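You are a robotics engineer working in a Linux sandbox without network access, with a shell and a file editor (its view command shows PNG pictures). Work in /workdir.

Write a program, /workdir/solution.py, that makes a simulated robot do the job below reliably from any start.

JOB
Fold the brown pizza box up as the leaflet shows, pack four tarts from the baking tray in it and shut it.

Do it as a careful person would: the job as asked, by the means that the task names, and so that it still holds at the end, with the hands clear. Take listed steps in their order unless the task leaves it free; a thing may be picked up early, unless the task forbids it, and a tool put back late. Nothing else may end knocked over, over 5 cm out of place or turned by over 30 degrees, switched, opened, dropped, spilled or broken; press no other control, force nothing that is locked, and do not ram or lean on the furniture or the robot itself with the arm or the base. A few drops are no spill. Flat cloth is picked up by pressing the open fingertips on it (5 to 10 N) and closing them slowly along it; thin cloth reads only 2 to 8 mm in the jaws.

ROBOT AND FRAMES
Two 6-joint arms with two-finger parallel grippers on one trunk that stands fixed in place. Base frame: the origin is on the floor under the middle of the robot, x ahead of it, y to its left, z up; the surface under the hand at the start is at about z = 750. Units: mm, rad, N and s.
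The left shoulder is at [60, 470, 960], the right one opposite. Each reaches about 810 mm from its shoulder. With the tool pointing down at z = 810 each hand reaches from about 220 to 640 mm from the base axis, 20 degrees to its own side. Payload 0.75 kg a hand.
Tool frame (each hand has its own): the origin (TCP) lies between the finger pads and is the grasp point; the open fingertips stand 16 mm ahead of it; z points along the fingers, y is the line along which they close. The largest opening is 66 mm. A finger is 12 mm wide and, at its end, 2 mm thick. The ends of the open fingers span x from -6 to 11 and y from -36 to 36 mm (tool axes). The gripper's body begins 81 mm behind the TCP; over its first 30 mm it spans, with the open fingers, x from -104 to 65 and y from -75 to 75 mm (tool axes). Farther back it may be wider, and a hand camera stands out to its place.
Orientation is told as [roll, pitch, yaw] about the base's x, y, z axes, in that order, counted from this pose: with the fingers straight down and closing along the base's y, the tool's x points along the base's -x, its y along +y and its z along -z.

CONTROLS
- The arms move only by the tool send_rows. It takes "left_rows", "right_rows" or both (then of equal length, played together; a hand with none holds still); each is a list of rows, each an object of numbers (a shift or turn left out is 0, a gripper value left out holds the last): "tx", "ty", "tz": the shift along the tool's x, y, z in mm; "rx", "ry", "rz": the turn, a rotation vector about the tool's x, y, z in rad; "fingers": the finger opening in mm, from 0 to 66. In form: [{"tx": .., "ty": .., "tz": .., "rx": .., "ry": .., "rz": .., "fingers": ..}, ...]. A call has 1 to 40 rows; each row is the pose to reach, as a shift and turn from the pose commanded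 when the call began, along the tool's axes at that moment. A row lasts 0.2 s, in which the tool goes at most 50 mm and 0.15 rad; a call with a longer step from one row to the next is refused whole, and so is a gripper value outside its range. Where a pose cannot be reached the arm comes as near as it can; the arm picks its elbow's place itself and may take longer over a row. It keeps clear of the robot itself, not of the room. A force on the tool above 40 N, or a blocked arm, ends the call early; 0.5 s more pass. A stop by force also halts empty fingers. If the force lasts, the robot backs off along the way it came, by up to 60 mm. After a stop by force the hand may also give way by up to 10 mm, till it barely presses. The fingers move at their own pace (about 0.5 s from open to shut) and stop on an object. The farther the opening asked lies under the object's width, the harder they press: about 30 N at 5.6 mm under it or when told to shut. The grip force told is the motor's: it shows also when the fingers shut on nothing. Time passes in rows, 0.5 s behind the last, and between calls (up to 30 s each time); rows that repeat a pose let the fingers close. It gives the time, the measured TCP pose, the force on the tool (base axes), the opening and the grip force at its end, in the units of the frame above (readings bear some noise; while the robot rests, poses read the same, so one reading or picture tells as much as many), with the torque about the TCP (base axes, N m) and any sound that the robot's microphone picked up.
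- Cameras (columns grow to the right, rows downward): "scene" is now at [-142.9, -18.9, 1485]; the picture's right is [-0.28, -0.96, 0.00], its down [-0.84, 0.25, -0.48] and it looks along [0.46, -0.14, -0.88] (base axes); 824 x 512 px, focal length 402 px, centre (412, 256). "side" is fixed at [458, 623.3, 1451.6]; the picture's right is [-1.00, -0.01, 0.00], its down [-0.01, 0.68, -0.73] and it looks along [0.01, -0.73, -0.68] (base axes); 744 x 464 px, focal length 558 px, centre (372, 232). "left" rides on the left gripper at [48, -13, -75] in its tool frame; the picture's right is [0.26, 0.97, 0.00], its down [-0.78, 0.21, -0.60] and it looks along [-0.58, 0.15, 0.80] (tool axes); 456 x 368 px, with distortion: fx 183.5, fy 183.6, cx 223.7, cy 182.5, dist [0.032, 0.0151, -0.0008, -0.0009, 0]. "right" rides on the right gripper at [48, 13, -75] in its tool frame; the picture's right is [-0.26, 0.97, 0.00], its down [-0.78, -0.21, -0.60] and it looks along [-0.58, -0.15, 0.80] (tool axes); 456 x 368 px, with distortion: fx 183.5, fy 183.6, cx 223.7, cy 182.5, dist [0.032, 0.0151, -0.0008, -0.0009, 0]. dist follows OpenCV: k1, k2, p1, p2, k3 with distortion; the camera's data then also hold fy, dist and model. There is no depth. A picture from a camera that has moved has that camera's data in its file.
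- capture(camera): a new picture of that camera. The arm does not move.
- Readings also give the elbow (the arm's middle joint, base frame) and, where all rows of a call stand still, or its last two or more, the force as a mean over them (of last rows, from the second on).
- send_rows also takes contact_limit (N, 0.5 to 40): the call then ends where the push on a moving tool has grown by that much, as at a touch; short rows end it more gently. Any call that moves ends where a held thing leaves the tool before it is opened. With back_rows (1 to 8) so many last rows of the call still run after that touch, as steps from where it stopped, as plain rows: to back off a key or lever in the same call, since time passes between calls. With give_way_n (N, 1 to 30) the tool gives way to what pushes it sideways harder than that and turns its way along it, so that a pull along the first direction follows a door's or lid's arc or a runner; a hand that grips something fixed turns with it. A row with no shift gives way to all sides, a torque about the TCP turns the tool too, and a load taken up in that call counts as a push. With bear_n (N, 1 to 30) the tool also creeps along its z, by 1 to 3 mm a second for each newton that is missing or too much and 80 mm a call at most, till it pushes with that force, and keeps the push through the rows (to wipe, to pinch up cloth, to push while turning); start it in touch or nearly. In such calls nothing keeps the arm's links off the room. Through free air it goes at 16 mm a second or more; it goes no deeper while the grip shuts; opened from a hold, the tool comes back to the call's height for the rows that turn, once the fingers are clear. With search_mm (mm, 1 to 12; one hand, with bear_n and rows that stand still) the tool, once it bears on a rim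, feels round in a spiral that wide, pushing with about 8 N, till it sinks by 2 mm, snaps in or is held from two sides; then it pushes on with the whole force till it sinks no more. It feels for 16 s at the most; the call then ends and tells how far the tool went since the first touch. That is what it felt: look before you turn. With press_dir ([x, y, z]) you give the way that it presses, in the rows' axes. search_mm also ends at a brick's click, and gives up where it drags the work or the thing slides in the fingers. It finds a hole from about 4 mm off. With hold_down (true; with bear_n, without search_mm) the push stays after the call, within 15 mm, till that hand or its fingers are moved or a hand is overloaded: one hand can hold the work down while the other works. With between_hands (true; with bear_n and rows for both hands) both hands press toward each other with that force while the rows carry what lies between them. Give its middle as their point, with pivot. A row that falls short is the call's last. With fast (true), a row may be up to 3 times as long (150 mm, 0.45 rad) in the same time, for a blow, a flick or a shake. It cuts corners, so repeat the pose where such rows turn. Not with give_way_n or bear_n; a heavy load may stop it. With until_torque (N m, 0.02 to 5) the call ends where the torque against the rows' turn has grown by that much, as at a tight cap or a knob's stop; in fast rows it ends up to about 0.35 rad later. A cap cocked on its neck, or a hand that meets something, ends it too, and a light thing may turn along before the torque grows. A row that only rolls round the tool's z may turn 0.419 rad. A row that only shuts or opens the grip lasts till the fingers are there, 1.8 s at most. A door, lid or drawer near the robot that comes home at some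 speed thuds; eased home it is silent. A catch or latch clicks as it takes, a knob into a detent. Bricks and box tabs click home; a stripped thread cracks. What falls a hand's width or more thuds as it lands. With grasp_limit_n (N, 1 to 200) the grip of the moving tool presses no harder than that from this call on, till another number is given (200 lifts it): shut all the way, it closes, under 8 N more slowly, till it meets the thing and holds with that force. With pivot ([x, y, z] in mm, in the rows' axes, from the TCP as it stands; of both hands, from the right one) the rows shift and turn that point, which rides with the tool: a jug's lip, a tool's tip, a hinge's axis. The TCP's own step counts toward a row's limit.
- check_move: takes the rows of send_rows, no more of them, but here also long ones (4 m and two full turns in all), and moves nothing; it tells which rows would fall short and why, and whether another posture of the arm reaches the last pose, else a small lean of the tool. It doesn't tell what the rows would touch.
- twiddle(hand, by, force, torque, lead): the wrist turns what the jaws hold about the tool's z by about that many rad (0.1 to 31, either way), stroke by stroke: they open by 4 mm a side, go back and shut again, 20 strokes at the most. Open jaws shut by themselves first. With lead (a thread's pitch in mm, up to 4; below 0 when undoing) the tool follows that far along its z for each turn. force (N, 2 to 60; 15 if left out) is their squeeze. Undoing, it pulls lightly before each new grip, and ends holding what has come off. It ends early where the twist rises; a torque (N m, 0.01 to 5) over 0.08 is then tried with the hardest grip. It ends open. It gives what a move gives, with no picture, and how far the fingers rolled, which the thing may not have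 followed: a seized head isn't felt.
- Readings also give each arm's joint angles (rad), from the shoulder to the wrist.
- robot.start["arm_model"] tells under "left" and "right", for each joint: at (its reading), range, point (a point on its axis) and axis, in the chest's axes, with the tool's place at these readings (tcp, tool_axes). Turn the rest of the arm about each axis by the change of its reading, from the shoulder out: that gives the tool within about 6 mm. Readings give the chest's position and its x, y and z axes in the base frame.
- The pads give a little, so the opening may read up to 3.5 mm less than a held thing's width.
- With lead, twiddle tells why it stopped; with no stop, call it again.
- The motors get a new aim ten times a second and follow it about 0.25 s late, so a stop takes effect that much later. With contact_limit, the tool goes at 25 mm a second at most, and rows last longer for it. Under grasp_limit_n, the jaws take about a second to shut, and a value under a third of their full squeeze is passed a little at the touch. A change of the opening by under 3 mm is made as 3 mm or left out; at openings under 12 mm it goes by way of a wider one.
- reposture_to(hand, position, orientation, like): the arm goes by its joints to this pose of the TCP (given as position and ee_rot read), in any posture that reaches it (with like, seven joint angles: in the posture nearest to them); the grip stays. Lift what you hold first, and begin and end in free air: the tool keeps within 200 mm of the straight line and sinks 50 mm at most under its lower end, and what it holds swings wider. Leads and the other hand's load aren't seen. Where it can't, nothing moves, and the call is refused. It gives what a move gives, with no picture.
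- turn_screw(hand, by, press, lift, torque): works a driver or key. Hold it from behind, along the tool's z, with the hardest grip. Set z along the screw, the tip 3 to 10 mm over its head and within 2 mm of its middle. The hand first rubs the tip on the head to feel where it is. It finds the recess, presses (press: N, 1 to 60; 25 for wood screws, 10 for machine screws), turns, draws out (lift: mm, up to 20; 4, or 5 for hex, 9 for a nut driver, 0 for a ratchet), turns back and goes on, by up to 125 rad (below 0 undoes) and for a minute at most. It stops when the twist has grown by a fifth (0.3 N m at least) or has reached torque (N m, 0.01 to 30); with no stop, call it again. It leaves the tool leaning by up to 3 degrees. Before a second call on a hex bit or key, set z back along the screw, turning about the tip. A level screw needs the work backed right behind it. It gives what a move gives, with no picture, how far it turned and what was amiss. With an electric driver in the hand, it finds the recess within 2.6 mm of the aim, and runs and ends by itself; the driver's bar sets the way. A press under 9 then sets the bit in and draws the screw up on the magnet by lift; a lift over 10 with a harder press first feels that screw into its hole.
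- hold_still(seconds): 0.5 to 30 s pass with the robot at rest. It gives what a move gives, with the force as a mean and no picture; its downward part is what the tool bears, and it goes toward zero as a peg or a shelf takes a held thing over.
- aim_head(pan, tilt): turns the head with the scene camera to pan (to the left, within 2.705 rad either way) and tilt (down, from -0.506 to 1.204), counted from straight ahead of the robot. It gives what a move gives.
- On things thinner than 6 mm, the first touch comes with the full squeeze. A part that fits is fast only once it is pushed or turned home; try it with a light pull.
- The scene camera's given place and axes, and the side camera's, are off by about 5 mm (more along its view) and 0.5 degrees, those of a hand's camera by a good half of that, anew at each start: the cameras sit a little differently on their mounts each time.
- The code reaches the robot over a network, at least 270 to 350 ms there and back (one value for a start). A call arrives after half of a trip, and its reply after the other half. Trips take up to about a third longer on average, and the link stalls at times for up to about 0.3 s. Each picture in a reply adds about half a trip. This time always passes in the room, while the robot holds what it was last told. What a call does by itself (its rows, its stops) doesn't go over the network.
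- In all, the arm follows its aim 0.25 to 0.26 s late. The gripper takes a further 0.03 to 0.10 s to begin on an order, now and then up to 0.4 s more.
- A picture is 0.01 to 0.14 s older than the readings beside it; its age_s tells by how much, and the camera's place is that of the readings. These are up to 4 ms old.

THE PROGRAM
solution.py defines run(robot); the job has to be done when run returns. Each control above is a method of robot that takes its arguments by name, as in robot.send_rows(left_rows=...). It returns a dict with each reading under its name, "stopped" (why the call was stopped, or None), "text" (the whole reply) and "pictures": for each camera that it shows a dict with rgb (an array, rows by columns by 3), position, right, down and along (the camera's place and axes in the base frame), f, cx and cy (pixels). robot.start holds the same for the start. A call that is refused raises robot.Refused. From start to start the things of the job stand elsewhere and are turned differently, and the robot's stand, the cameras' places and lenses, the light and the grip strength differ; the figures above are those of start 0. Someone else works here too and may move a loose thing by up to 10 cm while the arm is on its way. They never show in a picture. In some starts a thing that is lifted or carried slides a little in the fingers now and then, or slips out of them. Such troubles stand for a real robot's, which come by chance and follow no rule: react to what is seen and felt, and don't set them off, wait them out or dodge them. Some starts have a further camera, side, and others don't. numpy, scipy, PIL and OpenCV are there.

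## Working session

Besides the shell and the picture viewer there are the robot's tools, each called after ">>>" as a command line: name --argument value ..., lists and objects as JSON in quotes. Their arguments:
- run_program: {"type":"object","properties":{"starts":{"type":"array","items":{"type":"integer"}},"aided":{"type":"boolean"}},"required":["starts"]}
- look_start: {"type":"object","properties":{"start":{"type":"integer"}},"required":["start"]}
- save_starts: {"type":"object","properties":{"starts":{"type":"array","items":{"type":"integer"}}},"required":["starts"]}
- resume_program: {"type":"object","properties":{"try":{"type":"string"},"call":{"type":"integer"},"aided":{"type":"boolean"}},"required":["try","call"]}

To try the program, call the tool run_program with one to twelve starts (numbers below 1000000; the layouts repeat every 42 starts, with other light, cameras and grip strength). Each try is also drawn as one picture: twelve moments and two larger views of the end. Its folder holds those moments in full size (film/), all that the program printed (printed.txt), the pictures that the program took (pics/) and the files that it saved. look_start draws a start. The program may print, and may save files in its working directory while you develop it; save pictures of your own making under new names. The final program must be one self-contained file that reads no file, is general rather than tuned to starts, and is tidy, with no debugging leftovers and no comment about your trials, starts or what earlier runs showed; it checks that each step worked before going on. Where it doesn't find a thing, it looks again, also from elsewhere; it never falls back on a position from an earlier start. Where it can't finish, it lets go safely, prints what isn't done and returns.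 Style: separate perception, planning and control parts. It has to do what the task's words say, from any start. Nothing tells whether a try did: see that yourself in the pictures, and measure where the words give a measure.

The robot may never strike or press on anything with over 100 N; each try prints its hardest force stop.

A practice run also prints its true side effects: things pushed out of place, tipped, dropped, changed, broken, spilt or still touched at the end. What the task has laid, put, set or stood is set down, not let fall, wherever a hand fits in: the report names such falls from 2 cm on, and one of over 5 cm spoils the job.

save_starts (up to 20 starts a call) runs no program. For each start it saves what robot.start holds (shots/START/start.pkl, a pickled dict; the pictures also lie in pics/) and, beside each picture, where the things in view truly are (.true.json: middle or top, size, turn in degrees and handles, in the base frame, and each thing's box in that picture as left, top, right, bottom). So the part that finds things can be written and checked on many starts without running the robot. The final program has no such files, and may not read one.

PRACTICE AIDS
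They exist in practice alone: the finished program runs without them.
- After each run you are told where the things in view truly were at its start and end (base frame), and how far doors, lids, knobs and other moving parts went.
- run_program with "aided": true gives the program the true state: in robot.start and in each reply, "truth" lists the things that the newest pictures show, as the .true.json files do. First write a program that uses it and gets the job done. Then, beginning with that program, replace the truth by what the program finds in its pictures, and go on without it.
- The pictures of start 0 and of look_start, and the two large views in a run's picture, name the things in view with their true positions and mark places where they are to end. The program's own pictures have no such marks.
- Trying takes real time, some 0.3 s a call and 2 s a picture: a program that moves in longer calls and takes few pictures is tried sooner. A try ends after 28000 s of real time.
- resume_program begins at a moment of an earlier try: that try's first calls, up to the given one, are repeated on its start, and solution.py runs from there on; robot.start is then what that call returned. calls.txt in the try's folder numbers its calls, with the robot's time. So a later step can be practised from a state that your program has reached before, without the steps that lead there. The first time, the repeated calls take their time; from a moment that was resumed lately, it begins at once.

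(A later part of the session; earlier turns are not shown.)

```bash
cd /workdir && cat src/d_plan.py src/e_arm.py
```

```text
# ==========================================================================
# Planning
# ==========================================================================

# A tip frame, the opening, the force to push with and how far along the tool's y that force acts.
Step = namedtuple('Step', 'tip fingers push lever', defaults=(None, np.zeros(3), 0.0))
PRESS = 14.0
OVERVIEW = shift(-20, -120, 140) @ turn(z=90) @ DOWN


def placed(frame, steps):
    return [step._replace(tip=frame @ step.tip, push=frame[:3, :3] @ step.push) for step in steps]


def downward(force):
    return np.array([0, 0, -force])


def crease_frame(name):
    """A panel's crease in the flat blank's coordinates, with y toward the panel."""
    panel = PANELS[name]
    return shift(*panel.crease) @ turn(z=math.degrees(math.atan2(panel.axis[1], panel.axis[0])))


def face_grip(name, angle, depth=16.0):
    """The tip frame that holds a wall by its faces from above when the wall stands at this angle."""
    return crease_frame(name) @ shift(z=CARD / 2) @ turn(x=angle - 90) @ shift(z=WALL - depth) @ DOWN


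# What is folded by pinching: its hinges, crease and length, whether the hand is turned about,
# the least angle to rest at and the angle to bend it to.
Flap = namedtuple('Flap', 'hinges crease length flipped least goal')
FLAPS = {
    'near side': Flap(['near side'], crease_frame('near side'), WALL, False, 78, 148),
    'far side': Flap(['far side'], crease_frame('far side'), WALL, True, 78, 148),
    'inner wall': Flap(['top', 'inner'], shift(0, 143), 48.5, False, 92, 176),
    'front wall': Flap(['front'], crease_frame('front'), 54.5, False, 27, 85),
    'lid flap': Flap(['flap'], crease_frame('flap'), 38.0, True, 95, 176),
    'near wing': Flap(['near wing'], shift(0, -240) @ crease_frame('near wing'), 39.0, False, 90, 170),
    'far wing': Flap(['far wing'], shift(0, -240) @ crease_frame('far wing'), 39.0, True, 90, 170),
}

# The hand's yaw in the box frame on each ear before it is folded, which leaves the wrist room to twist it.
EARS = {'far back ear': 90, 'near back ear': -90, 'near front ear': 90, 'far front ear': -90}


def ear_grip(name, folds, radius=30.0, depth=15.0):
    """The tip frame that holds an ear by its faces from above."""
    side = PANELS[name].parent
    x, y = PANELS[side].crease[0], PANELS[name].crease[1]
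    upright = shift(x, y + math.copysign(radius, y), WALL - depth) @ turn(z=EARS[name]) @ DOWN
    return panel_frames(folds)[name] @ inv(panel_frames({side: 90})[name]) @ upright


class Pinch:
    """Steps for folding a flap whose parent panel lies on the table: the inner fingertip presses on
    the parent, inset from the crease, while the outer one works the flap.  The crease frame lies
    on the table with y toward the flap."""
    GAP, SQUEEZE = 6.0, 7.0

    def __init__(self, crease, length, flipped, angle):
        self.crease, self.length, self.angle = crease, length, angle
        self.reach = length * cos(min(angle, 90)) + CARD / 2 * sin(angle)
        self.inset = min(length + 6, OPEN - self.reach - self.GAP)
        self.flip = turn(z=180 * flipped)
        self.sign = -1 if flipped else 1
        self.last, self.reached, self.way_back = (0, OPEN), angle, []

    def step(self, roll, width, press=PRESS, rise=0.0, squeeze=0.0):
        tilt = width * sin(roll) + CARD
        anchor = shift(0, -self.inset, CARD - min(tilt, 0) + 3.2 * sin(max(roll, 0)) + rise)
        tip = self.crease @ anchor @ turn(x=roll) @ shift(0, width / 2) @ DOWN @ self.flip
        return Step(tip, max(width - squeeze, 0), downward(press), -self.sign * width / 2 * np.clip(tilt, -1, 1))

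    def above(self, height):
        return self.step(0, OPEN, 0, height).tip

    def near(self, roll):
        return [self.step(roll, OPEN, 0, rise) for rise in (40, 18, 9, 7)]

    def land(self, roll):
        return [self.step(roll, OPEN, 0, rise) for rise in (4, 2, 0.5)] + [self.step(roll, OPEN, press) for press in (5, 10, PRESS)]

    def nip(self):
        return self.reach + self.inset - self.SQUEEZE

    def anchor(self, tip, width):
        """Takes over where the fingers, at this tip frame and opening, have nipped the flap's edge."""
        inner = apply(inv(self.crease) @ tip, (0, -self.sign * width / 2, 0))[1]
        self.inset = max(width - self.reach + 0.095 * self.length * sin(self.angle), 4)
        self.crease = self.crease @ shift(y=inner + self.inset)

    def fold(self, roll, goal):
        """The nipped edge sticks on the outer finger while the hand rolls about the inner tip.  Once the
        flap is steep enough to slide on the finger, the outer tip sweeps it round the crease."""
        depth, sweeps = self.length * sin(self.angle), goal > 115

        def stuck(now):
            rise = min(depth + self.inset * sin(now), self.length)
            width = math.sqrt(self.length ** 2 - rise ** 2) + self.inset * cos(now) - 0.095 * depth
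            return width, now + math.degrees(math.asin(rise / self.length))

        end = next((now for now in np.arange(roll + 2, 46) if stuck(now)[1] > (now + 55 if sweeps else goal)), 46)
        rolls = np.linspace(roll + 2, end, int((end - roll) / 4.5) + 2)
        steps = [self.step(now, stuck(now)[0], squeeze=self.SQUEEZE * (self.angle < 40)) for now in rolls]
        self.last, self.reached = (end, stuck(end)[0]), stuck(end)[1]
        if end == 46 or not sweeps:
            return steps
        radius = min(0.6 * self.length, 0.62 * self.inset)

        def on_arc(at):
            x, z = self.inset + radius * cos(at) + CARD / 2 * sin(at), radius * sin(at) - CARD * cos(at)
            return math.degrees(math.atan2(z, x)), math.hypot(x, z)

        path = list(np.linspace(self.last, on_arc(115), 7)[1:]) + [on_arc(at) for at in np.linspace(115, goal, 6)[1:]]
        self.last, self.reached, self.way_back = on_arc(100), goal, [on_arc(at) for at in np.linspace(goal, 100, 5)[1:]]
        return steps + [self.step(*place) for place in path]

    def release(self):
        roll, width = self.last
        steps = [self.step(*place, PRESS / 2) for place in self.way_back]
        steps += [self.step(roll, width, 0, rise)._replace(fingers=None) for rise in (2, 8, 15)]
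        for share in np.linspace(0, 1, 5)[1:]:
            steps.append(self.step(roll * (1 - 0.4 * share), width + (OPEN - width) * share, 0, 16 + 8 * share))
        return steps + [self.step(0.45 * roll, OPEN, 0, 45), self.step(0.3 * roll, OPEN, 0, 70)]


class RollOver:
    """Steps for rolling the inner wall over the ears while the box is held down.  The hand leans outward:
    its lower fingertip pushes the front wall upright, then the upper one presses the inner wall round."""
    UPRIGHT, OUTER, INNER, TORQUE = 88.0, 35.0, 26.0, 110.0

    def __init__(self, folds, side_lean=0.0):
        self.folds, self.side_lean = folds, side_lean

    def hand(self, lower_tip, width, lean, back=0.0):
        return shift(*lower_tip) @ turn(x=-lean) @ shift(0, -width / 2, back) @ turn(y=-self.side_lean) @ DOWN

    def wall_push(self, angle, torque=0.0, gap=0.0, back=0.0):
        wall = panel_frames({'front': angle})['front']
        lean = np.interp(angle, (40, self.UPRIGHT), (45, 32))
        tip = self.hand(apply(wall, (0, 91.5 + self.OUTER, 0)) + (0, gap, 0), OPEN, lean, back)
        return Step(tip, OPEN, wall[:3, 2] * torque / self.OUTER, OPEN / 2)

    def approach(self):
        return [self.wall_push(self.folds['front'], 0, 22, back) for back in (75, 40, 15, 0, 0)]

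    def raise_wall(self):
        start = self.folds['front']
        return [self.wall_push(start, 0, 10)] + [self.wall_push(angle, min(3.5 * (angle - start), self.TORQUE))
                                                 for angle in np.linspace(start, self.UPRIGHT, 12)]

    def wall_turn(self, share, clear=0.0):
        folds = {name: self.folds[name] + share * (90 - self.folds[name]) for name in ('top', 'inner')}
        wall = panel_frames({'front': self.UPRIGHT, **folds})['inner']
        upper = apply(wall, (0, 146.4 + self.INNER, 0))
        lean, span = 32, 94 - upper[1]
        lower = upper + (0, span, -span * sin(lean) / cos(lean))
        push = np.array([0, np.interp(share, (0, 0.7), (-3, 0)), np.interp(share, (0, 0.3, 0.8, 1), (0, -6, -6, -3))])
        width = span / cos(lean) + clear
        return Step(self.hand(lower, width, lean), width, push)

    def turn_over(self):
        return ([self.wall_turn(0, clear) for clear in (20, 15, 10, 5)]
                + [self.wall_turn(share) for share in np.linspace(0, 1, 16)])

    def squeeze(self):
        return [self.wall_turn(1)._replace(fingers=0.0, push=downward(1))] * 3

    def release(self):
        tip = self.wall_turn(1).tip
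        return [Step(tip @ shift(z=-back), width) for width, back in ((20, 0), (30, 0), (36, 25), (50, 60), (OPEN, 90))]


def rest_after(angle):
    """Where a crease comes to rest after it was held at this angle."""
    return 0.64 * angle - 6.5


# ==========================================================================
# Control: one arm
# ==========================================================================

class Failure(Exception):
    """A step that could not be done."""


class Arm:
    """Moves the fingertips to true poses, with the joints' lag and give allowed for."""
    STIFFNESS = np.array([80.0, 270, 230, 55, 80, 10])
    ROW_SHIFT, ROW_TURN = 42.0, 7.5

    def __init__(self, robot, name):
        self.robot, self.name, self.reply = robot, name, robot.start
        self.chain = Chain(robot.start['arm_model'][name], np.array(robot.start['chest position']))
        stated = inv(self.read_pose()) @ View(robot.start['pictures'][name]).frame
        self.stated_mount = stated
        self.calibration = Calibration(self.chain, stated)
        self.way = np.zeros(6)
        self.aim = self.joints()
        self.trim = np.zeros(6)
        self.sent = None

    def reading(self, key):
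        return self.reply[f'{self.name}_{key}']

    def read_pose(self):
        rotation = Rotation.from_euler('xyz', self.reading('ee_rot')).as_matrix()
        return pose(rotation @ DOWN[:3, :3], self.reading('position'))

    def joints(self):
        return self.chain.solve(self.read_pose(), np.array(self.reading('joint angles'))[Chain.USED])[0]

    def tip(self, joints=None):
        return self.calibration.tool(self.joints() if joints is None else joints) @ TIP

    def picture(self):
        view = View(self.robot.capture(camera=self.name)['pictures'][self.name])
        if self.calibration.mount is self.stated_mount and self.reading('width') > OPEN - 1:
            mount = find_mount(view, self.stated_mount)
            self.calibration.mount = self.stated_mount if mount is None else mount
        view.mask_fingers(self.calibration.mount, self.reading('width'))
        return view

    def solve(self, tip, near):
        return self.calibration.joints(tip @ inv(TIP), near)

    def posture(self, tip):
        """The elbow-up joints for a tip frame, with the wrist's roll nearest to its middle; None if out of reach."""
        away = tip[:2, 3] - self.chain.shoulder[:2]
        bearing = math.atan2(away[1], away[0])
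        roll = (bearing - math.radians(heading(tip @ DOWN)) + math.pi) % (2 * math.pi) - math.pi
        side = np.sign(self.chain.axes[0, 2])
        joints, miss = self.solve(tip, np.array([side * bearing, 0.5, 1.5, 0, 1.2, side * roll]))
        low, high = self.chain.limits.T
        return joints if miss < 0.5 and joints[2] > 0.4 and (joints > low + 0.05).all() and (
            joints < high - 0.05).all() else None

    def lag(self, joints, give):
        """How far the command must lead the joints for their weight and for their friction, which grows with the load."""
        tool = self.chain.frame(joints)
        lever = np.linalg.norm((tool[:3, 3] - 150 * tool[:3, 2] - self.chain.shoulder)[:2])
        sag = np.array([0, 0.041 * lever, 5.5, 0.5, 1, 0])
        friction = np.array([3, 3.5, 2.5, 4.5, 4, 5]) + np.array([0, 0.48, 0.5, 0, 0, 0]) * np.abs(sag - 1000 * give)
        return (self.way * friction - sag) / 1000

    def tip_jacobian(self, joints, lever=0.0):
        tool, jacobian = self.chain.forward(joints)
        return jacobian[:3] + np.cross(jacobian[3:].T, tool[:3, :3] @ (TIP[:3, 3] + (0, lever, 0))).T

    def give(self, joints, force, lever=0.0):
        """How far the joints give when the fingertips push with this force."""
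        return self.tip_jacobian(joints, lever).T @ force / 1000 / self.STIFFNESS

    def command(self, joints, step):
        """The pose to send so that the joints come to these angles and the tips press as asked."""
        self.way = np.clip(self.way + (joints - self.aim) / 0.002, -1, 1)
        self.aim = joints
        give = self.give(joints, step.push, step.lever)
        return self.chain.frame(joints + self.trim + self.lag(joints, give) + give)

    def settle(self):
        """In free air, gives the arm an absolute command, from which rows can be counted."""
        self.command_absolutely(self.command(self.joints(), Step(None)))

    def command_absolutely(self, target):
        angles = Rotation.from_matrix((target @ DOWN)[:3, :3]).as_euler('xyz')
        self.reply = self.robot.reposture_to(hand=self.name, position=target[:3, 3].tolist(),
                                             orientation=angles.tolist())
        self.sent, self.in_step = target, True

    def true_up(self):
        """In free air, adds to the next commands what the joints fell short by."""
        short = np.clip(self.aim - self.joints(), -0.015, 0.015)
        self.way = np.clip(self.way + short / 0.002 * (self.way * short > 0), -1, 1)
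        self.trim = self.trim + short

    def hold_to(self, step, slack=2.0):
        """Repeats a step, each time with what the joints fell short by, till the tips are there; False if never."""
        for _ in range(4):
            if np.linalg.norm((self.tip() - step.tip)[:3, 3]) < slack:
                return True
            self.true_up()
            self.follow([step] * 2)
        return False

    def correct_push(self, force, slack):
        """In contact, adds to the next commands what the push lacks of this force; False if that is within slack."""
        lacking = force + np.array(self.reading('force'))
        if np.linalg.norm(lacking) < slack:
            return False
        self.trim = self.trim + self.give(self.aim, 0.8 * lacking)
        return True

    def load(self):
        """The upward force on the fingertips, and where it acts along the tool's y."""
        axes, force = self.tip()[:3, :3], np.array(self.reading('force'))
        torque = np.array(self.reading('ft_torque')) * 1000 - np.cross(axes @ TIP[:3, 3], force)
        return force[2], -torque @ axes[:, 0] / max(force[2], 3)

    def follow(self, steps, **options):
        """Runs the steps; where the grip merely lost what it pinched, it goes on with the rest."""
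        rows = []
        for step in steps:
            joints, miss = self.solve(step.tip, self.aim)
            if miss > 2:
                raise Failure(f'a pose is out of the {self.name} arm\'s reach')
            target = self.command(joints, step)
            rows += [(target, step.fingers)]
        while rows:
            rows = self.send(rows, options)

    def send(self, rows, options):
        """Sends the first rows in one call and returns those that are still to do."""
        spread, last = [], self.sent
        for target, fingers in rows:
            change = untwist(inv(last) @ target)
            count = math.ceil(max(np.linalg.norm(change[:3]) / 48, np.linalg.norm(change[3:]) / 8.4, 1e-6))
            spread += [(blend(last, target, (i + 1) / count), fingers) for i in range(count)]
            last = target
        now = spread[:40]
        message = []
        for target, fingers in now:
            change = untwist(inv(self.sent) @ target)
            row = dict(zip(('tx', 'ty', 'tz', 'rx', 'ry', 'rz'), [*change[:3], *np.radians(change[3:])]))
            message.append({**row, **({} if fingers is None else {'fingers': fingers})})
        message = [{key: float(value) for key, value in row.items()} for row in message]
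        if 'bear_n' in options:
            way = unit(self.tip_jacobian(self.aim) @ self.give(self.aim, downward(1.0)))
            options = {**options, 'press_dir': (way @ self.sent[:3, :3]).tolist(), 'bear_n': -options['bear_n'] * way[2]}
            self.in_step = False
        self.reply = self.robot.send_rows(**{self.name + '_rows': message}, **options)
        reason = self.reply['stopped']
        if not reason:
            self.sent = now[-1][0]
            return spread[40:]
        print('   STOP', reason[:90], self.reading('force'))
        self.sent, self.in_step = self.read_pose(), False
        if 'left the tool' not in reason:
            self.aim = self.joints()
            raise Failure(f'the {self.name} arm was {reason}')
        done = int(reason.split('row')[1].split()[0])
        if 'bear_n' not in options:
            self.command_absolutely(now[done - 1][0])
            print('   resync', self.reply['stopped'], self.reading('force'), np.round((self.read_pose() - self.sent)[:3, 3], 1))
        return spread[min(done, len(spread) - 1):]

    def route(self, tip, fingers=None):
        """Steps along the straight line to a tip frame, turning the way that the wrist allows."""
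        goal = self.posture(tip)
        if goal is None:
            raise Failure(f'a pose is out of the {self.name} arm\'s reach')
        begin, start = self.aim, self.tip(self.aim)
        turns = [self.tip(begin + share * (goal - begin)) for share in np.linspace(0, 1, 9)]
        angle = sum(np.linalg.norm(untwist(inv(a) @ b)[3:]) for a, b in zip(turns, turns[1:]))
        count = math.ceil(max(np.linalg.norm(tip[:3, 3] - start[:3, 3]) / self.ROW_SHIFT, angle / self.ROW_TURN, 1))
        steps = []
        for share in np.arange(1, count + 1) / count:
            frame = self.tip(begin + share * (goal - begin))
            frame[:3, 3] = start[:3, 3] + share * (tip[:3, 3] - start[:3, 3])
            steps.append(Step(frame, fingers))
        return steps + steps[-1:]

    def travel(self, tip, fingers=None):
        self.trim = np.zeros(6)
        if self.sent is None or not self.in_step:
            self.settle()
        self.follow(self.route(tip, fingers))

    def grip(self, widths, **options):
        rows = [(self.sent, width) for width in widths]
        while rows:
            rows = self.send(rows, options)

    def wait(self, seconds):
        self.reply = self.robot.hold_still(seconds=seconds)
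```

```bash
cd /workdir && cat src/f_job.py dev/harness.py dev/x2.py dev/build.py dev/o.sh
```

```text
# ==========================================================================
# Control: the job
# ==========================================================================

BEAR, NIP = 16.0, 13.0


class Job:
    HOVER = 70.0

    def __init__(self, robot):
        self.robot = robot
        self.right, self.left = Arm(robot, 'right'), Arm(robot, 'left')
        self.box = None
        self.shape = Shape()

    @property
    def folds(self):
        return self.shape.folds

    # ---- keeping track of the box ----

    def find_box(self):
        view = View(self.robot.start['pictures']['scene'])
        self.box, score = search_box(view, view.frame, shift(420, -240, TABLE), self.folds, 200, 49)
        if score < 0.45:
            raise Failure('the box was not found')

    def match(self, arm, view, box, guesses, spread, spread_turn):
        """The best fit of the box to a hand's picture, starting from this frame; None if it is poor."""
        calibration = arm.calibration
        if spread:
            calibration.expect_box(box, spread, spread_turn)
        seen_at, doubt = calibration.predict(arm.joints())
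        fits = [fit_box(view, seen_at, inv(calibration.mount), doubt, self.shape.guessing(guess))
                for guess in guesses]
        fit = max(filter(None, fits), key=lambda f: (f.matched - 4 * f.missed) / (f.matched + f.missed + 20), default=None)
        return fit if fit and fit.matched >= max(25, 1.3 * fit.missed) else None

    def look(self, guesses=({},), spread=8.0, spread_turn=3.0, arm=None):
        """Measures the box from where the hand is, trying each guess of the changed folds."""
        arm = arm or self.right
        for attempt in range(2):
            view = arm.picture()
            camera = arm.calibration.tool(arm.joints()) @ arm.calibration.mount
            fit = self.match(arm, view, self.box, guesses, spread, spread_turn)
            if fit is None:
                found, _ = search_box(view, camera, self.level_box(), {**self.folds, **guesses[-1]}, 126, 35)
                fit = self.match(arm, view, found, guesses, 10, 4)
            if fit:
                break
            if attempt:
                raise Failure('the box is not where it was expected')
            arm.travel(self.level_box() @ shift(z=50) @ OVERVIEW, OPEN)
        arm.calibration.update(arm.joints(), fit)
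        self.box = arm.calibration.tool(arm.joints()) @ arm.calibration.mount @ fit.seen_at
        self.shape = fit.shape
        return fit

    def level_box(self):
        return shift(*self.box[:3, 3]) @ turn(z=heading(self.box))

    def hover(self, place, guesses=({},), **spreads):
        """Goes to a tip frame given in the box frame and looks, again if the box has moved."""
        for _ in range(3):
            self.right.travel(self.box @ place, OPEN)
            fit = self.look(guesses, **spreads)
            guesses, spreads = ({},), {}
            off = untwist(inv(self.box @ place) @ self.right.tip())
            if np.linalg.norm(off[:3]) < 40 and np.linalg.norm(off[3:]) < 12:
                break
        return fit

    def overview(self, guesses=({},)):
        self.hover(OVERVIEW, guesses, spread=15, spread_turn=5)

    def survey(self):
        """Views of the blank at rest from several sides, which calibrate the arm."""
        views = [shift(0, -130, 140) @ turn(z=90), shift(-130, -150, 110) @ turn(x=30),
                 shift(-30, -40, 140) @ turn(z=-70) @ turn(x=30), shift(-70, -60, 90) @ turn(z=90) @ turn(x=35)]
        spread = 20
        for place in views:
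            if self.right.posture(self.box @ place @ DOWN) is not None:
                self.right.travel(self.box @ place @ DOWN, OPEN)
                self.look(spread=spread)
                spread = 0

    # ---- moving the box ----

    def drag(self, way):
        """Slides the flat blank with both fingertips pressed on its floor."""
        grip = shift(-30, -20, CARD) @ turn(z=90) @ DOWN
        self.hover(shift(z=self.HOVER) @ grip)
        start = self.level_box()
        steps = [Step(start @ shift(z=rise) @ grip) for rise in (40, 15, 5)]
        count = int(np.linalg.norm(way) / 12) + 1
        for share in [0, 0] + list(np.arange(1, count + 1) / count) + [1, 1]:
            steps.append(Step(shift(*way * share) @ start @ grip, OPEN, downward(9)))
        steps += [Step(shift(*way, rise) @ start @ grip) for rise in (5, 30, 70, 110, 110)]
        self.right.follow(steps)
        self.box = shift(*way * 0.85) @ start
        self.overview()

    def carry(self, goal):
        """Slides and turns the box by its raised near side."""
        self.hover(shift(z=self.HOVER) @ face_grip('near side', 85))
        start = self.level_box()
        grip = face_grip('near side', 85)
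        self.right.follow([Step(start @ shift(z=rise) @ grip, OPEN) for rise in (40, 15, 0, 0)] +
                          [Step(start @ grip, 0.0)], grasp_limit_n=200)
        if not 0.0 < self.right.reading('width') < 8:
            print('   grip?', self.right.reading('width'))
        angle = heading(inv(start) @ goal)
        count = int(max(np.linalg.norm((goal - start)[:2, 3]) / 15, abs(angle) / 4)) + 1
        for share in np.arange(1, count + 1) / count:
            self.box = shift(*(goal - start)[:2, 3] * share) @ start @ turn(z=angle * share)
            steps = [] if share * count < 1.5 else steps
            steps.append(Step(self.box @ grip))
        steps += [Step(self.box @ grip), Step(self.box @ grip, 30.0)]
        self.right.follow(steps + [Step(self.box @ shift(z=rise) @ grip, OPEN) for rise in (5, 30, 70, 70)])
        self.overview([{'near side': self.folds['near side']}])

    # ---- folding ----

    def bear(self, plan, roll):
        """Settles the press straight down and, on a flat flap, rolls till both fingertips bear; returns the roll."""
        arm, rising, level = self.right, False, plan.angle >= 10
        push = (self.box @ plan.crease)[:3, :3] @ (0, -1.5, -BEAR)
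        for _ in range(12):
            force, lever = arm.load()
            inward = -plan.sign * lever / (OPEN / 2)
            if force > 6 and not level:
                level = inward > -0.3 and (rising or inward < 0.6)
                rising = inward <= -0.3
                roll += 0 if level else 0.6 if rising else -1.2
            if not arm.correct_push(push, 3.5) and level:
                break
            arm.follow(placed(self.box, [plan.step(roll, OPEN)]))
        return roll

    def pinch(self, plan, goal):
        """One stroke that folds a flap farther."""
        arm, roll = self.right, -3.0 if plan.angle < 10 else -0.5
        arm.follow(placed(self.box, plan.near(roll)))
        arm.true_up()
        arm.follow(placed(self.box, plan.land(roll)), grasp_limit_n=NIP)
        roll = self.bear(plan, roll); self.tips(plan, 'bear %.1f' % roll)
        if plan.angle < 40:
            arm.grip([OPEN - 4, plan.nip()])
            self.tips(plan, 'nip %.1f' % roll)
            plan.anchor(inv(self.box) @ arm.tip(), arm.reading('width'))
        arm.follow(placed(self.box, plan.fold(roll, goal)), bear_n=BEAR)
        self.tips(plan, 'swept %.0f' % plan.reached); self.peek()
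        if plan.reached >= goal:
            arm.wait(6)
        arm.follow(placed(self.box, plan.release()))

    def angle(self, flap):
        return max(sum(self.folds.get(name, 0.0) for name in flap.hinges), 0.0)

    def crease(self, name):
        """Folds a flap that lies on the table till it rests at its least angle or more."""
        flap, guesses = FLAPS[name], ({},)
        count, corner = len(flap.hinges), 6.0 * (name == 'front wall')

        def plan():
            return Pinch(flap.crease, flap.length, flap.flipped, self.angle(flap) + corner)

        for _ in range(9):
            if self.angle(flap) >= flap.least:
                return
            self.hover(plan().above(self.HOVER + 3 * corner), guesses)
            stroke, before = plan(), self.angle(flap) / count
            self.pinch(stroke, flap.goal)
            guesses = [dict.fromkeys(flap.hinges, rest)
                       for rest in np.linspace(before, rest_after(stroke.reached / count) + 4, 4)]
            if corner:
                guesses = [{**guess, 'top': self.folds['top'] - 4, 'inner': self.folds['inner'] - 4} for guess in guesses]
            if stroke.angle > 4:
                self.overview(guesses)
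                guesses = ({},)
        raise Failure(f'the {name} does not stay up')

    def twist_ear(self, name, goal):
        """Takes an ear by its faces, twists it past its place, and lets go where it comes to rest."""
        def grip(angle, rise=0.0):
            return shift(z=rise) @ self.box @ ear_grip(name, {**self.folds, name: angle})

        arm, start, rest = self.right, self.folds.get(name, 0.0), rest_after(goal)
        arm.travel(grip(start, 45), 44.0)
        arm.follow([Step(grip(start, rise)) for rise in (20, 5, 0, 0)] + [Step(grip(start), 0.0)], grasp_limit_n=20)
        self.tell('gripped'); self.peek()
        arm.follow([Step(grip(angle)) for angle in np.linspace(start, goal, 20)[1:]])
        self.tell('twisted'); self.peek()
        arm.wait(4)
        arm.follow([Step(grip(angle)) for angle in np.linspace(goal, rest, 8)[1:]] + [Step(grip(rest), 24.0)] * 2
                   + [Step(grip(rest, rise), OPEN if rise > 20 else None) for rise in (10, 30, 55)])
        self.peek()
        self.overview([{name: angle} for angle in np.linspace(start, rest + 5, 4)])

    def hold_down(self):
        """Pins the box's floor to the table with the right hand's shut fingertips."""
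        def spot(rise):
            return self.box @ shift(0, -45, CARD + rise) @ turn(x=15) @ turn(z=90) @ DOWN

        arm = self.right
        arm.travel(spot(80), 0.0)
        arm.follow([Step(spot(rise)) for rise in (40, 18, 9, 7)])
        arm.true_up()
        arm.follow([Step(spot(rise)) for rise in (4, 1)] + [Step(spot(0), None, downward(press)) for press in (5, 10, PRESS)])
        for _ in range(4):
            if not arm.correct_push(downward(BEAR), 4):
                break
            arm.follow([Step(spot(0), None, downward(PRESS))])
        return [Step(spot(rise)) for rise in (2, 10, 40, 80)]

    def roll_over(self):
        arm, names = self.left, 'front top inner ffe nfe ns fs'
        spread = 15
        for place in (shift(0, 150, 140) @ turn(x=-20) @ turn(z=-90), shift(-70, 90, 130) @ turn(x=-25),
                      shift(-30, 110, 110) @ turn(x=-35) @ turn(z=-50)):
            arm.travel(self.box @ place @ DOWN, OPEN)
            self.look(spread=spread, arm=arm)
            spread = 0
        plan = RollOver(self.folds)
        arm.travel(self.box @ plan.approach()[0].tip, OPEN)
        self.look(spread=0, arm=arm)
        self.hover(shift(0, -45, 100) @ turn(z=90) @ DOWN)
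        let_go = self.hold_down()
        self.tell('held'); self.save('held')
        self.turn_over()
        self.right.follow(let_go)
        self.overview([{'front': 90, 'top': 90, 'inner': 90}, {'front': 50, 'top': 45, 'inner': 60}])

    def turn_over(self):
        arm, names = self.left, 'front top inner ffe nfe ns fs'
        self.look(arm=arm)
        plan = RollOver(self.folds)
        arm.follow(placed(self.box, plan.approach()))
        arm.true_up()
        steps = placed(self.box, plan.raise_wall())
        arm.follow(steps)
        self.tell('raised', arm=arm); self.peek(names)
        arm.hold_to(steps[-1])
        self.tell('raised', arm=arm); self.peek(names)
        steps = plan.turn_over()
        self.save('upright')
        for part in (steps[:9], steps[9:14], steps[14:]):
            arm.follow(placed(self.box, part))
            self.tell('turn', arm=arm); self.peek(names)
        self.save('turned')
        arm.follow(placed(self.box, plan.squeeze()), grasp_limit_n=200)
        arm.wait(2)
        self.tell('squeezed', arm=arm); self.peek(names)
        self.save('squeezed')
        start = self.right.tip(self.right.aim)
        for rises in ((0, 3, 6, 9, 12, 15, 18, 21), range(24, 46, 3), range(48, 90, 4)):
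            self.right.follow([Step(shift(0, rise * 0.25, rise) @ start) for rise in rises])
            self.tell('free', arm=arm); self.peek(names)
        print(self.robot.check_move(left_rows=[{'tz': -10.0}])['text'])
import pickle, base64, time, builtins, traceback
_out = open('out.txt', 'w') if not globals().get('DRY') else None
def print(*a):
    builtins.print(*a, file=_out, flush=True)
NAMES = {'right side': 'near side', 'left side': 'far side', 'right front ear': 'near front ear', 'left front ear': 'far front ear',
         'right back ear': 'near back ear', 'left back ear': 'far back ear', 'front wall': 'front', 'wall top': 'top', 'inner wall': 'inner',
         'back wall': 'back', 'lid': 'lid', 'lid flap': 'flap', 'right lid wing': 'near wing', 'left lid wing': 'far wing'}
def f1(v): return '[' + ' '.join('%.1f' % x for x in np.ravel(v)) + ']'
def short(n): return ''.join(w[0] for w in n.split()) if ' ' in n else n
class Spy:
    def __init__(s, robot, n):
        s.robot, s.n, s.start, s.truth, s.log, s.Refused = robot, n, robot.start, robot.start.get('truth', []), [], robot.Refused
    def __getattr__(s, name):
        f = getattr(s.robot, name)
        def call(**k):
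            r = f(**k); s.n += 1
            if r.get('truth') and r.get('pictures'): s.truth = r['truth']
            s.last = r
            for line in r['text'].split('\n'):
                if 'sound' in line or 'click' in line or 'thud' in line: print('   HEARD', s.n, line)
            return r
        return call
    def true_folds(s):
        return {NAMES.get(t['name'][16:], t['name']): t['now'] for t in s.truth if 'now' in t}
    def true_box(s):
        b = [t for t in s.truth if t['name'] == 'brown pizza box']
        return shift(b[0]['centre'][0], b[0]['centre'][1], 750) @ turn(z=b[0]['yaw'] - 180) if b else None
LOOKS, MOVES = [], []
class Dev(Job):
    def look(s, *a, **k):
        arm = k.get('arm') or s.right
        before = dict(box=s.box, folds=dict(s.folds), shape=dict(s.shape.__dict__), cal=pickle.dumps(arm.calibration.__dict__ | {'chain': None}), a=a, k={x: y for x, y in k.items() if x != 'arm'}, joints=arm.joints(), arm=arm.name)
        t = time.time()
        try:
            fit = Job.look(s, *a, **k)
        finally:
            LOOKS.append(dict(before, n=s.robot.n, pic=s.robot.last['pictures'].get(arm.name), truth=s.robot.true_folds(), tbox=s.robot.true_box(), after=(s.box, dict(s.folds))))
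        tf = s.robot.true_folds(); tb = s.robot.true_box()
        names = [n for n in PANELS if abs(s.folds.get(n, 0) - tf.get(n, s.folds.get(n, 0))) > 4.5 or abs(s.folds.get(n, 0) - before['folds'].get(n, 0)) > 2.5]
        print(s.robot.n, 'look %d/%d' % (fit.matched, fit.missed), 'box', f1([*s.box[:3, 3], heading(s.box)]), 'T' + f1([*tb[:2, 3], heading(tb)]) if tb is not None else '',
              ' '.join('%s=%.0f(%s)' % (short(n), s.folds.get(n, 0), '%.0f' % tf[n] if n in tf else '?') for n in names))
        if CHEAT:
            for n in tf:
                if abs(tf[n] - s.folds.get(n, 0)) > 6: s.shape = s.shape.guessing({n: tf[n]}, 3.0)
        return fit
    def peek(s, tag='', cam='right'):
        s.robot.capture(camera=cam); tb = s.robot.true_box()
        print(s.robot.n, 'peek', tag, f1([*tb[:2, 3], heading(tb)]) if tb is not None else '', ' '.join('%s=%.0f' % (short(n), v) for n, v in sorted(s.robot.true_folds().items()) if abs(v - s.folds.get(n, 0)) > 3.5 or short(n) in tag.split()))
    def tell(s, tag, frame=None, arm=None):
        arm = arm or s.right; frame = s.box if frame is None else frame
        T = inv(frame) @ arm.tip(); A = inv(frame) @ arm.tip(arm.aim)
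        print(s.robot.n, tag, 't%.0f' % arm.reply['time'], 'tip', f1(T[:3, 3]), 'err', f1((T - A)[:3, 3]), 'rot', f1(untwist(T @ inv(A))[3:]), 'F', f1(frame[:3, :3].T @ arm.reading('force')), 'w', arm.reading('width'), 'g', arm.reading('grasp_force'))
    def tips(s, p, tag):
        R = s.right; C = s.box @ p.crease; T = inv(C) @ R.tip(); w = R.reading('width')
        a, b = apply(T, [(0, -p.sign * w / 2, 0), (0, p.sign * w / 2, 0)])
        print(s.robot.n, tag, 'inner', f1(a[1:]), '/%.0f' % p.inset, 'outer', f1(b[1:]), 'w', w, 'g', R.reading('grasp_force'), 'F', f1(C[:3, :3].T @ R.reading('force')))
    def save(s, name):
        arms = {a.name: {k: v for k, v in a.__dict__.items() if k not in ('robot', 'chain', 'calibration', 'reply')} | {'reply': {k: v for k, v in a.reply.items() if k not in ('pictures', 'truth', 'arm_model', 'text')}, 'chain': a.chain.__dict__,
                'calibration': {k: v for k, v in a.calibration.__dict__.items() if k != 'chain'}} for a in (s.right, s.left)}
        pickle.dump(dict(n=s.robot.n, arms=arms, job={k: v for k, v in s.__dict__.items() if k not in ('robot', 'right', 'left', 'shape')}, shape=s.shape.__dict__), open(f'state_{name}.pkl', 'wb'))
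        print('saved', name, s.robot.n)
CHEAT = True
_send = Arm.send
def send(s, rows, options):
    out = _send(s, rows, options)
    MOVES.append(dict(n=s.robot.n, arm=s.name, sent=s.sent, joints=s.joints(), aim=s.aim, way=s.way, ok=s.in_step, left=len(out), force=s.reading('force'), torque=s.reading('ft_torque')))
    return out
Arm.send = send
def run(robot):
    if STATE:
        st = pickle.loads(base64.b64decode(STATE)); spy = Spy(robot, st['n'])
        job = Dev.__new__(Dev); job.__dict__.update(st['job']); job.robot = spy
        job.shape = Shape(**st['shape']) if 'shape' in st else Shape().guessing(job.__dict__.pop('folds'), 3.0)
        for name, d in st['arms'].items():
            a = Arm.__new__(Arm); a.__dict__.update(d); a.robot = spy
            a.chain = Chain.__new__(Chain); a.chain.__dict__.update(d['chain'])
            a.calibration = Calibration.__new__(Calibration); a.calibration.__dict__.update(d['calibration'], chain=a.chain)
            setattr(job, name, a)
    else:
        job = Dev(Spy(robot, 0))
    t = time.time()
    try:
        exp(job)
    except Failure as e:
        print('FAILURE', e); builtins.print('FAILURE', e)
    except Exception as e:
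        print(traceback.format_exc()); builtins.print('CRASH', e)
    finally:
        job.save('end'); pickle.dump(dict(looks=LOOKS, moves=MOVES), open('log.pkl', 'wb')); print('real %.0f s' % (time.time() - t))
def exp(j):
    j.turn_over(); j.save('front')
"""build.py [exp.py [run checkpoint]]: joins src into solution.py, with an experiment and a saved state if given."""
import sys, glob, base64, pickle, py_compile, time
parts = sorted(glob.glob('/workdir/src/*.py'))
text = ''.join(open(p).read() for p in parts)
if len(sys.argv) > 1:
    state = 'None'
    if len(sys.argv) > 2:
        d = glob.glob(f'/workdir/runs/{sys.argv[2]}*')[0]
        blob = open(f'{d}/state_{sys.argv[3]}.pkl', 'rb').read()
        state = repr(base64.b64encode(blob)); print('resume', d.split('/')[-1], 'call', pickle.loads(blob)['n'])
    text += f'\nSTATE = {state}\n' + open('/workdir/dev/harness.py').read() + open(sys.argv[1]).read()
open('/workdir/solution.py', 'w').write(text)
py_compile.compile('/workdir/solution.py', doraise=True); print(time.strftime('%H:%M'))
#!/bin/bash
# o.sh run [from-pattern [lines]]: a run's log, shortened
sed -n "/${2:-.}/,\$p" /workdir/runs/$1*/out.txt | sed -e 's/ tilt \[[^]]*\]//' -e 's/ true \[\([^]]*\)\]/ T[\1]/' -e 's/\.0\b//g' | head -${3:-400}
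```

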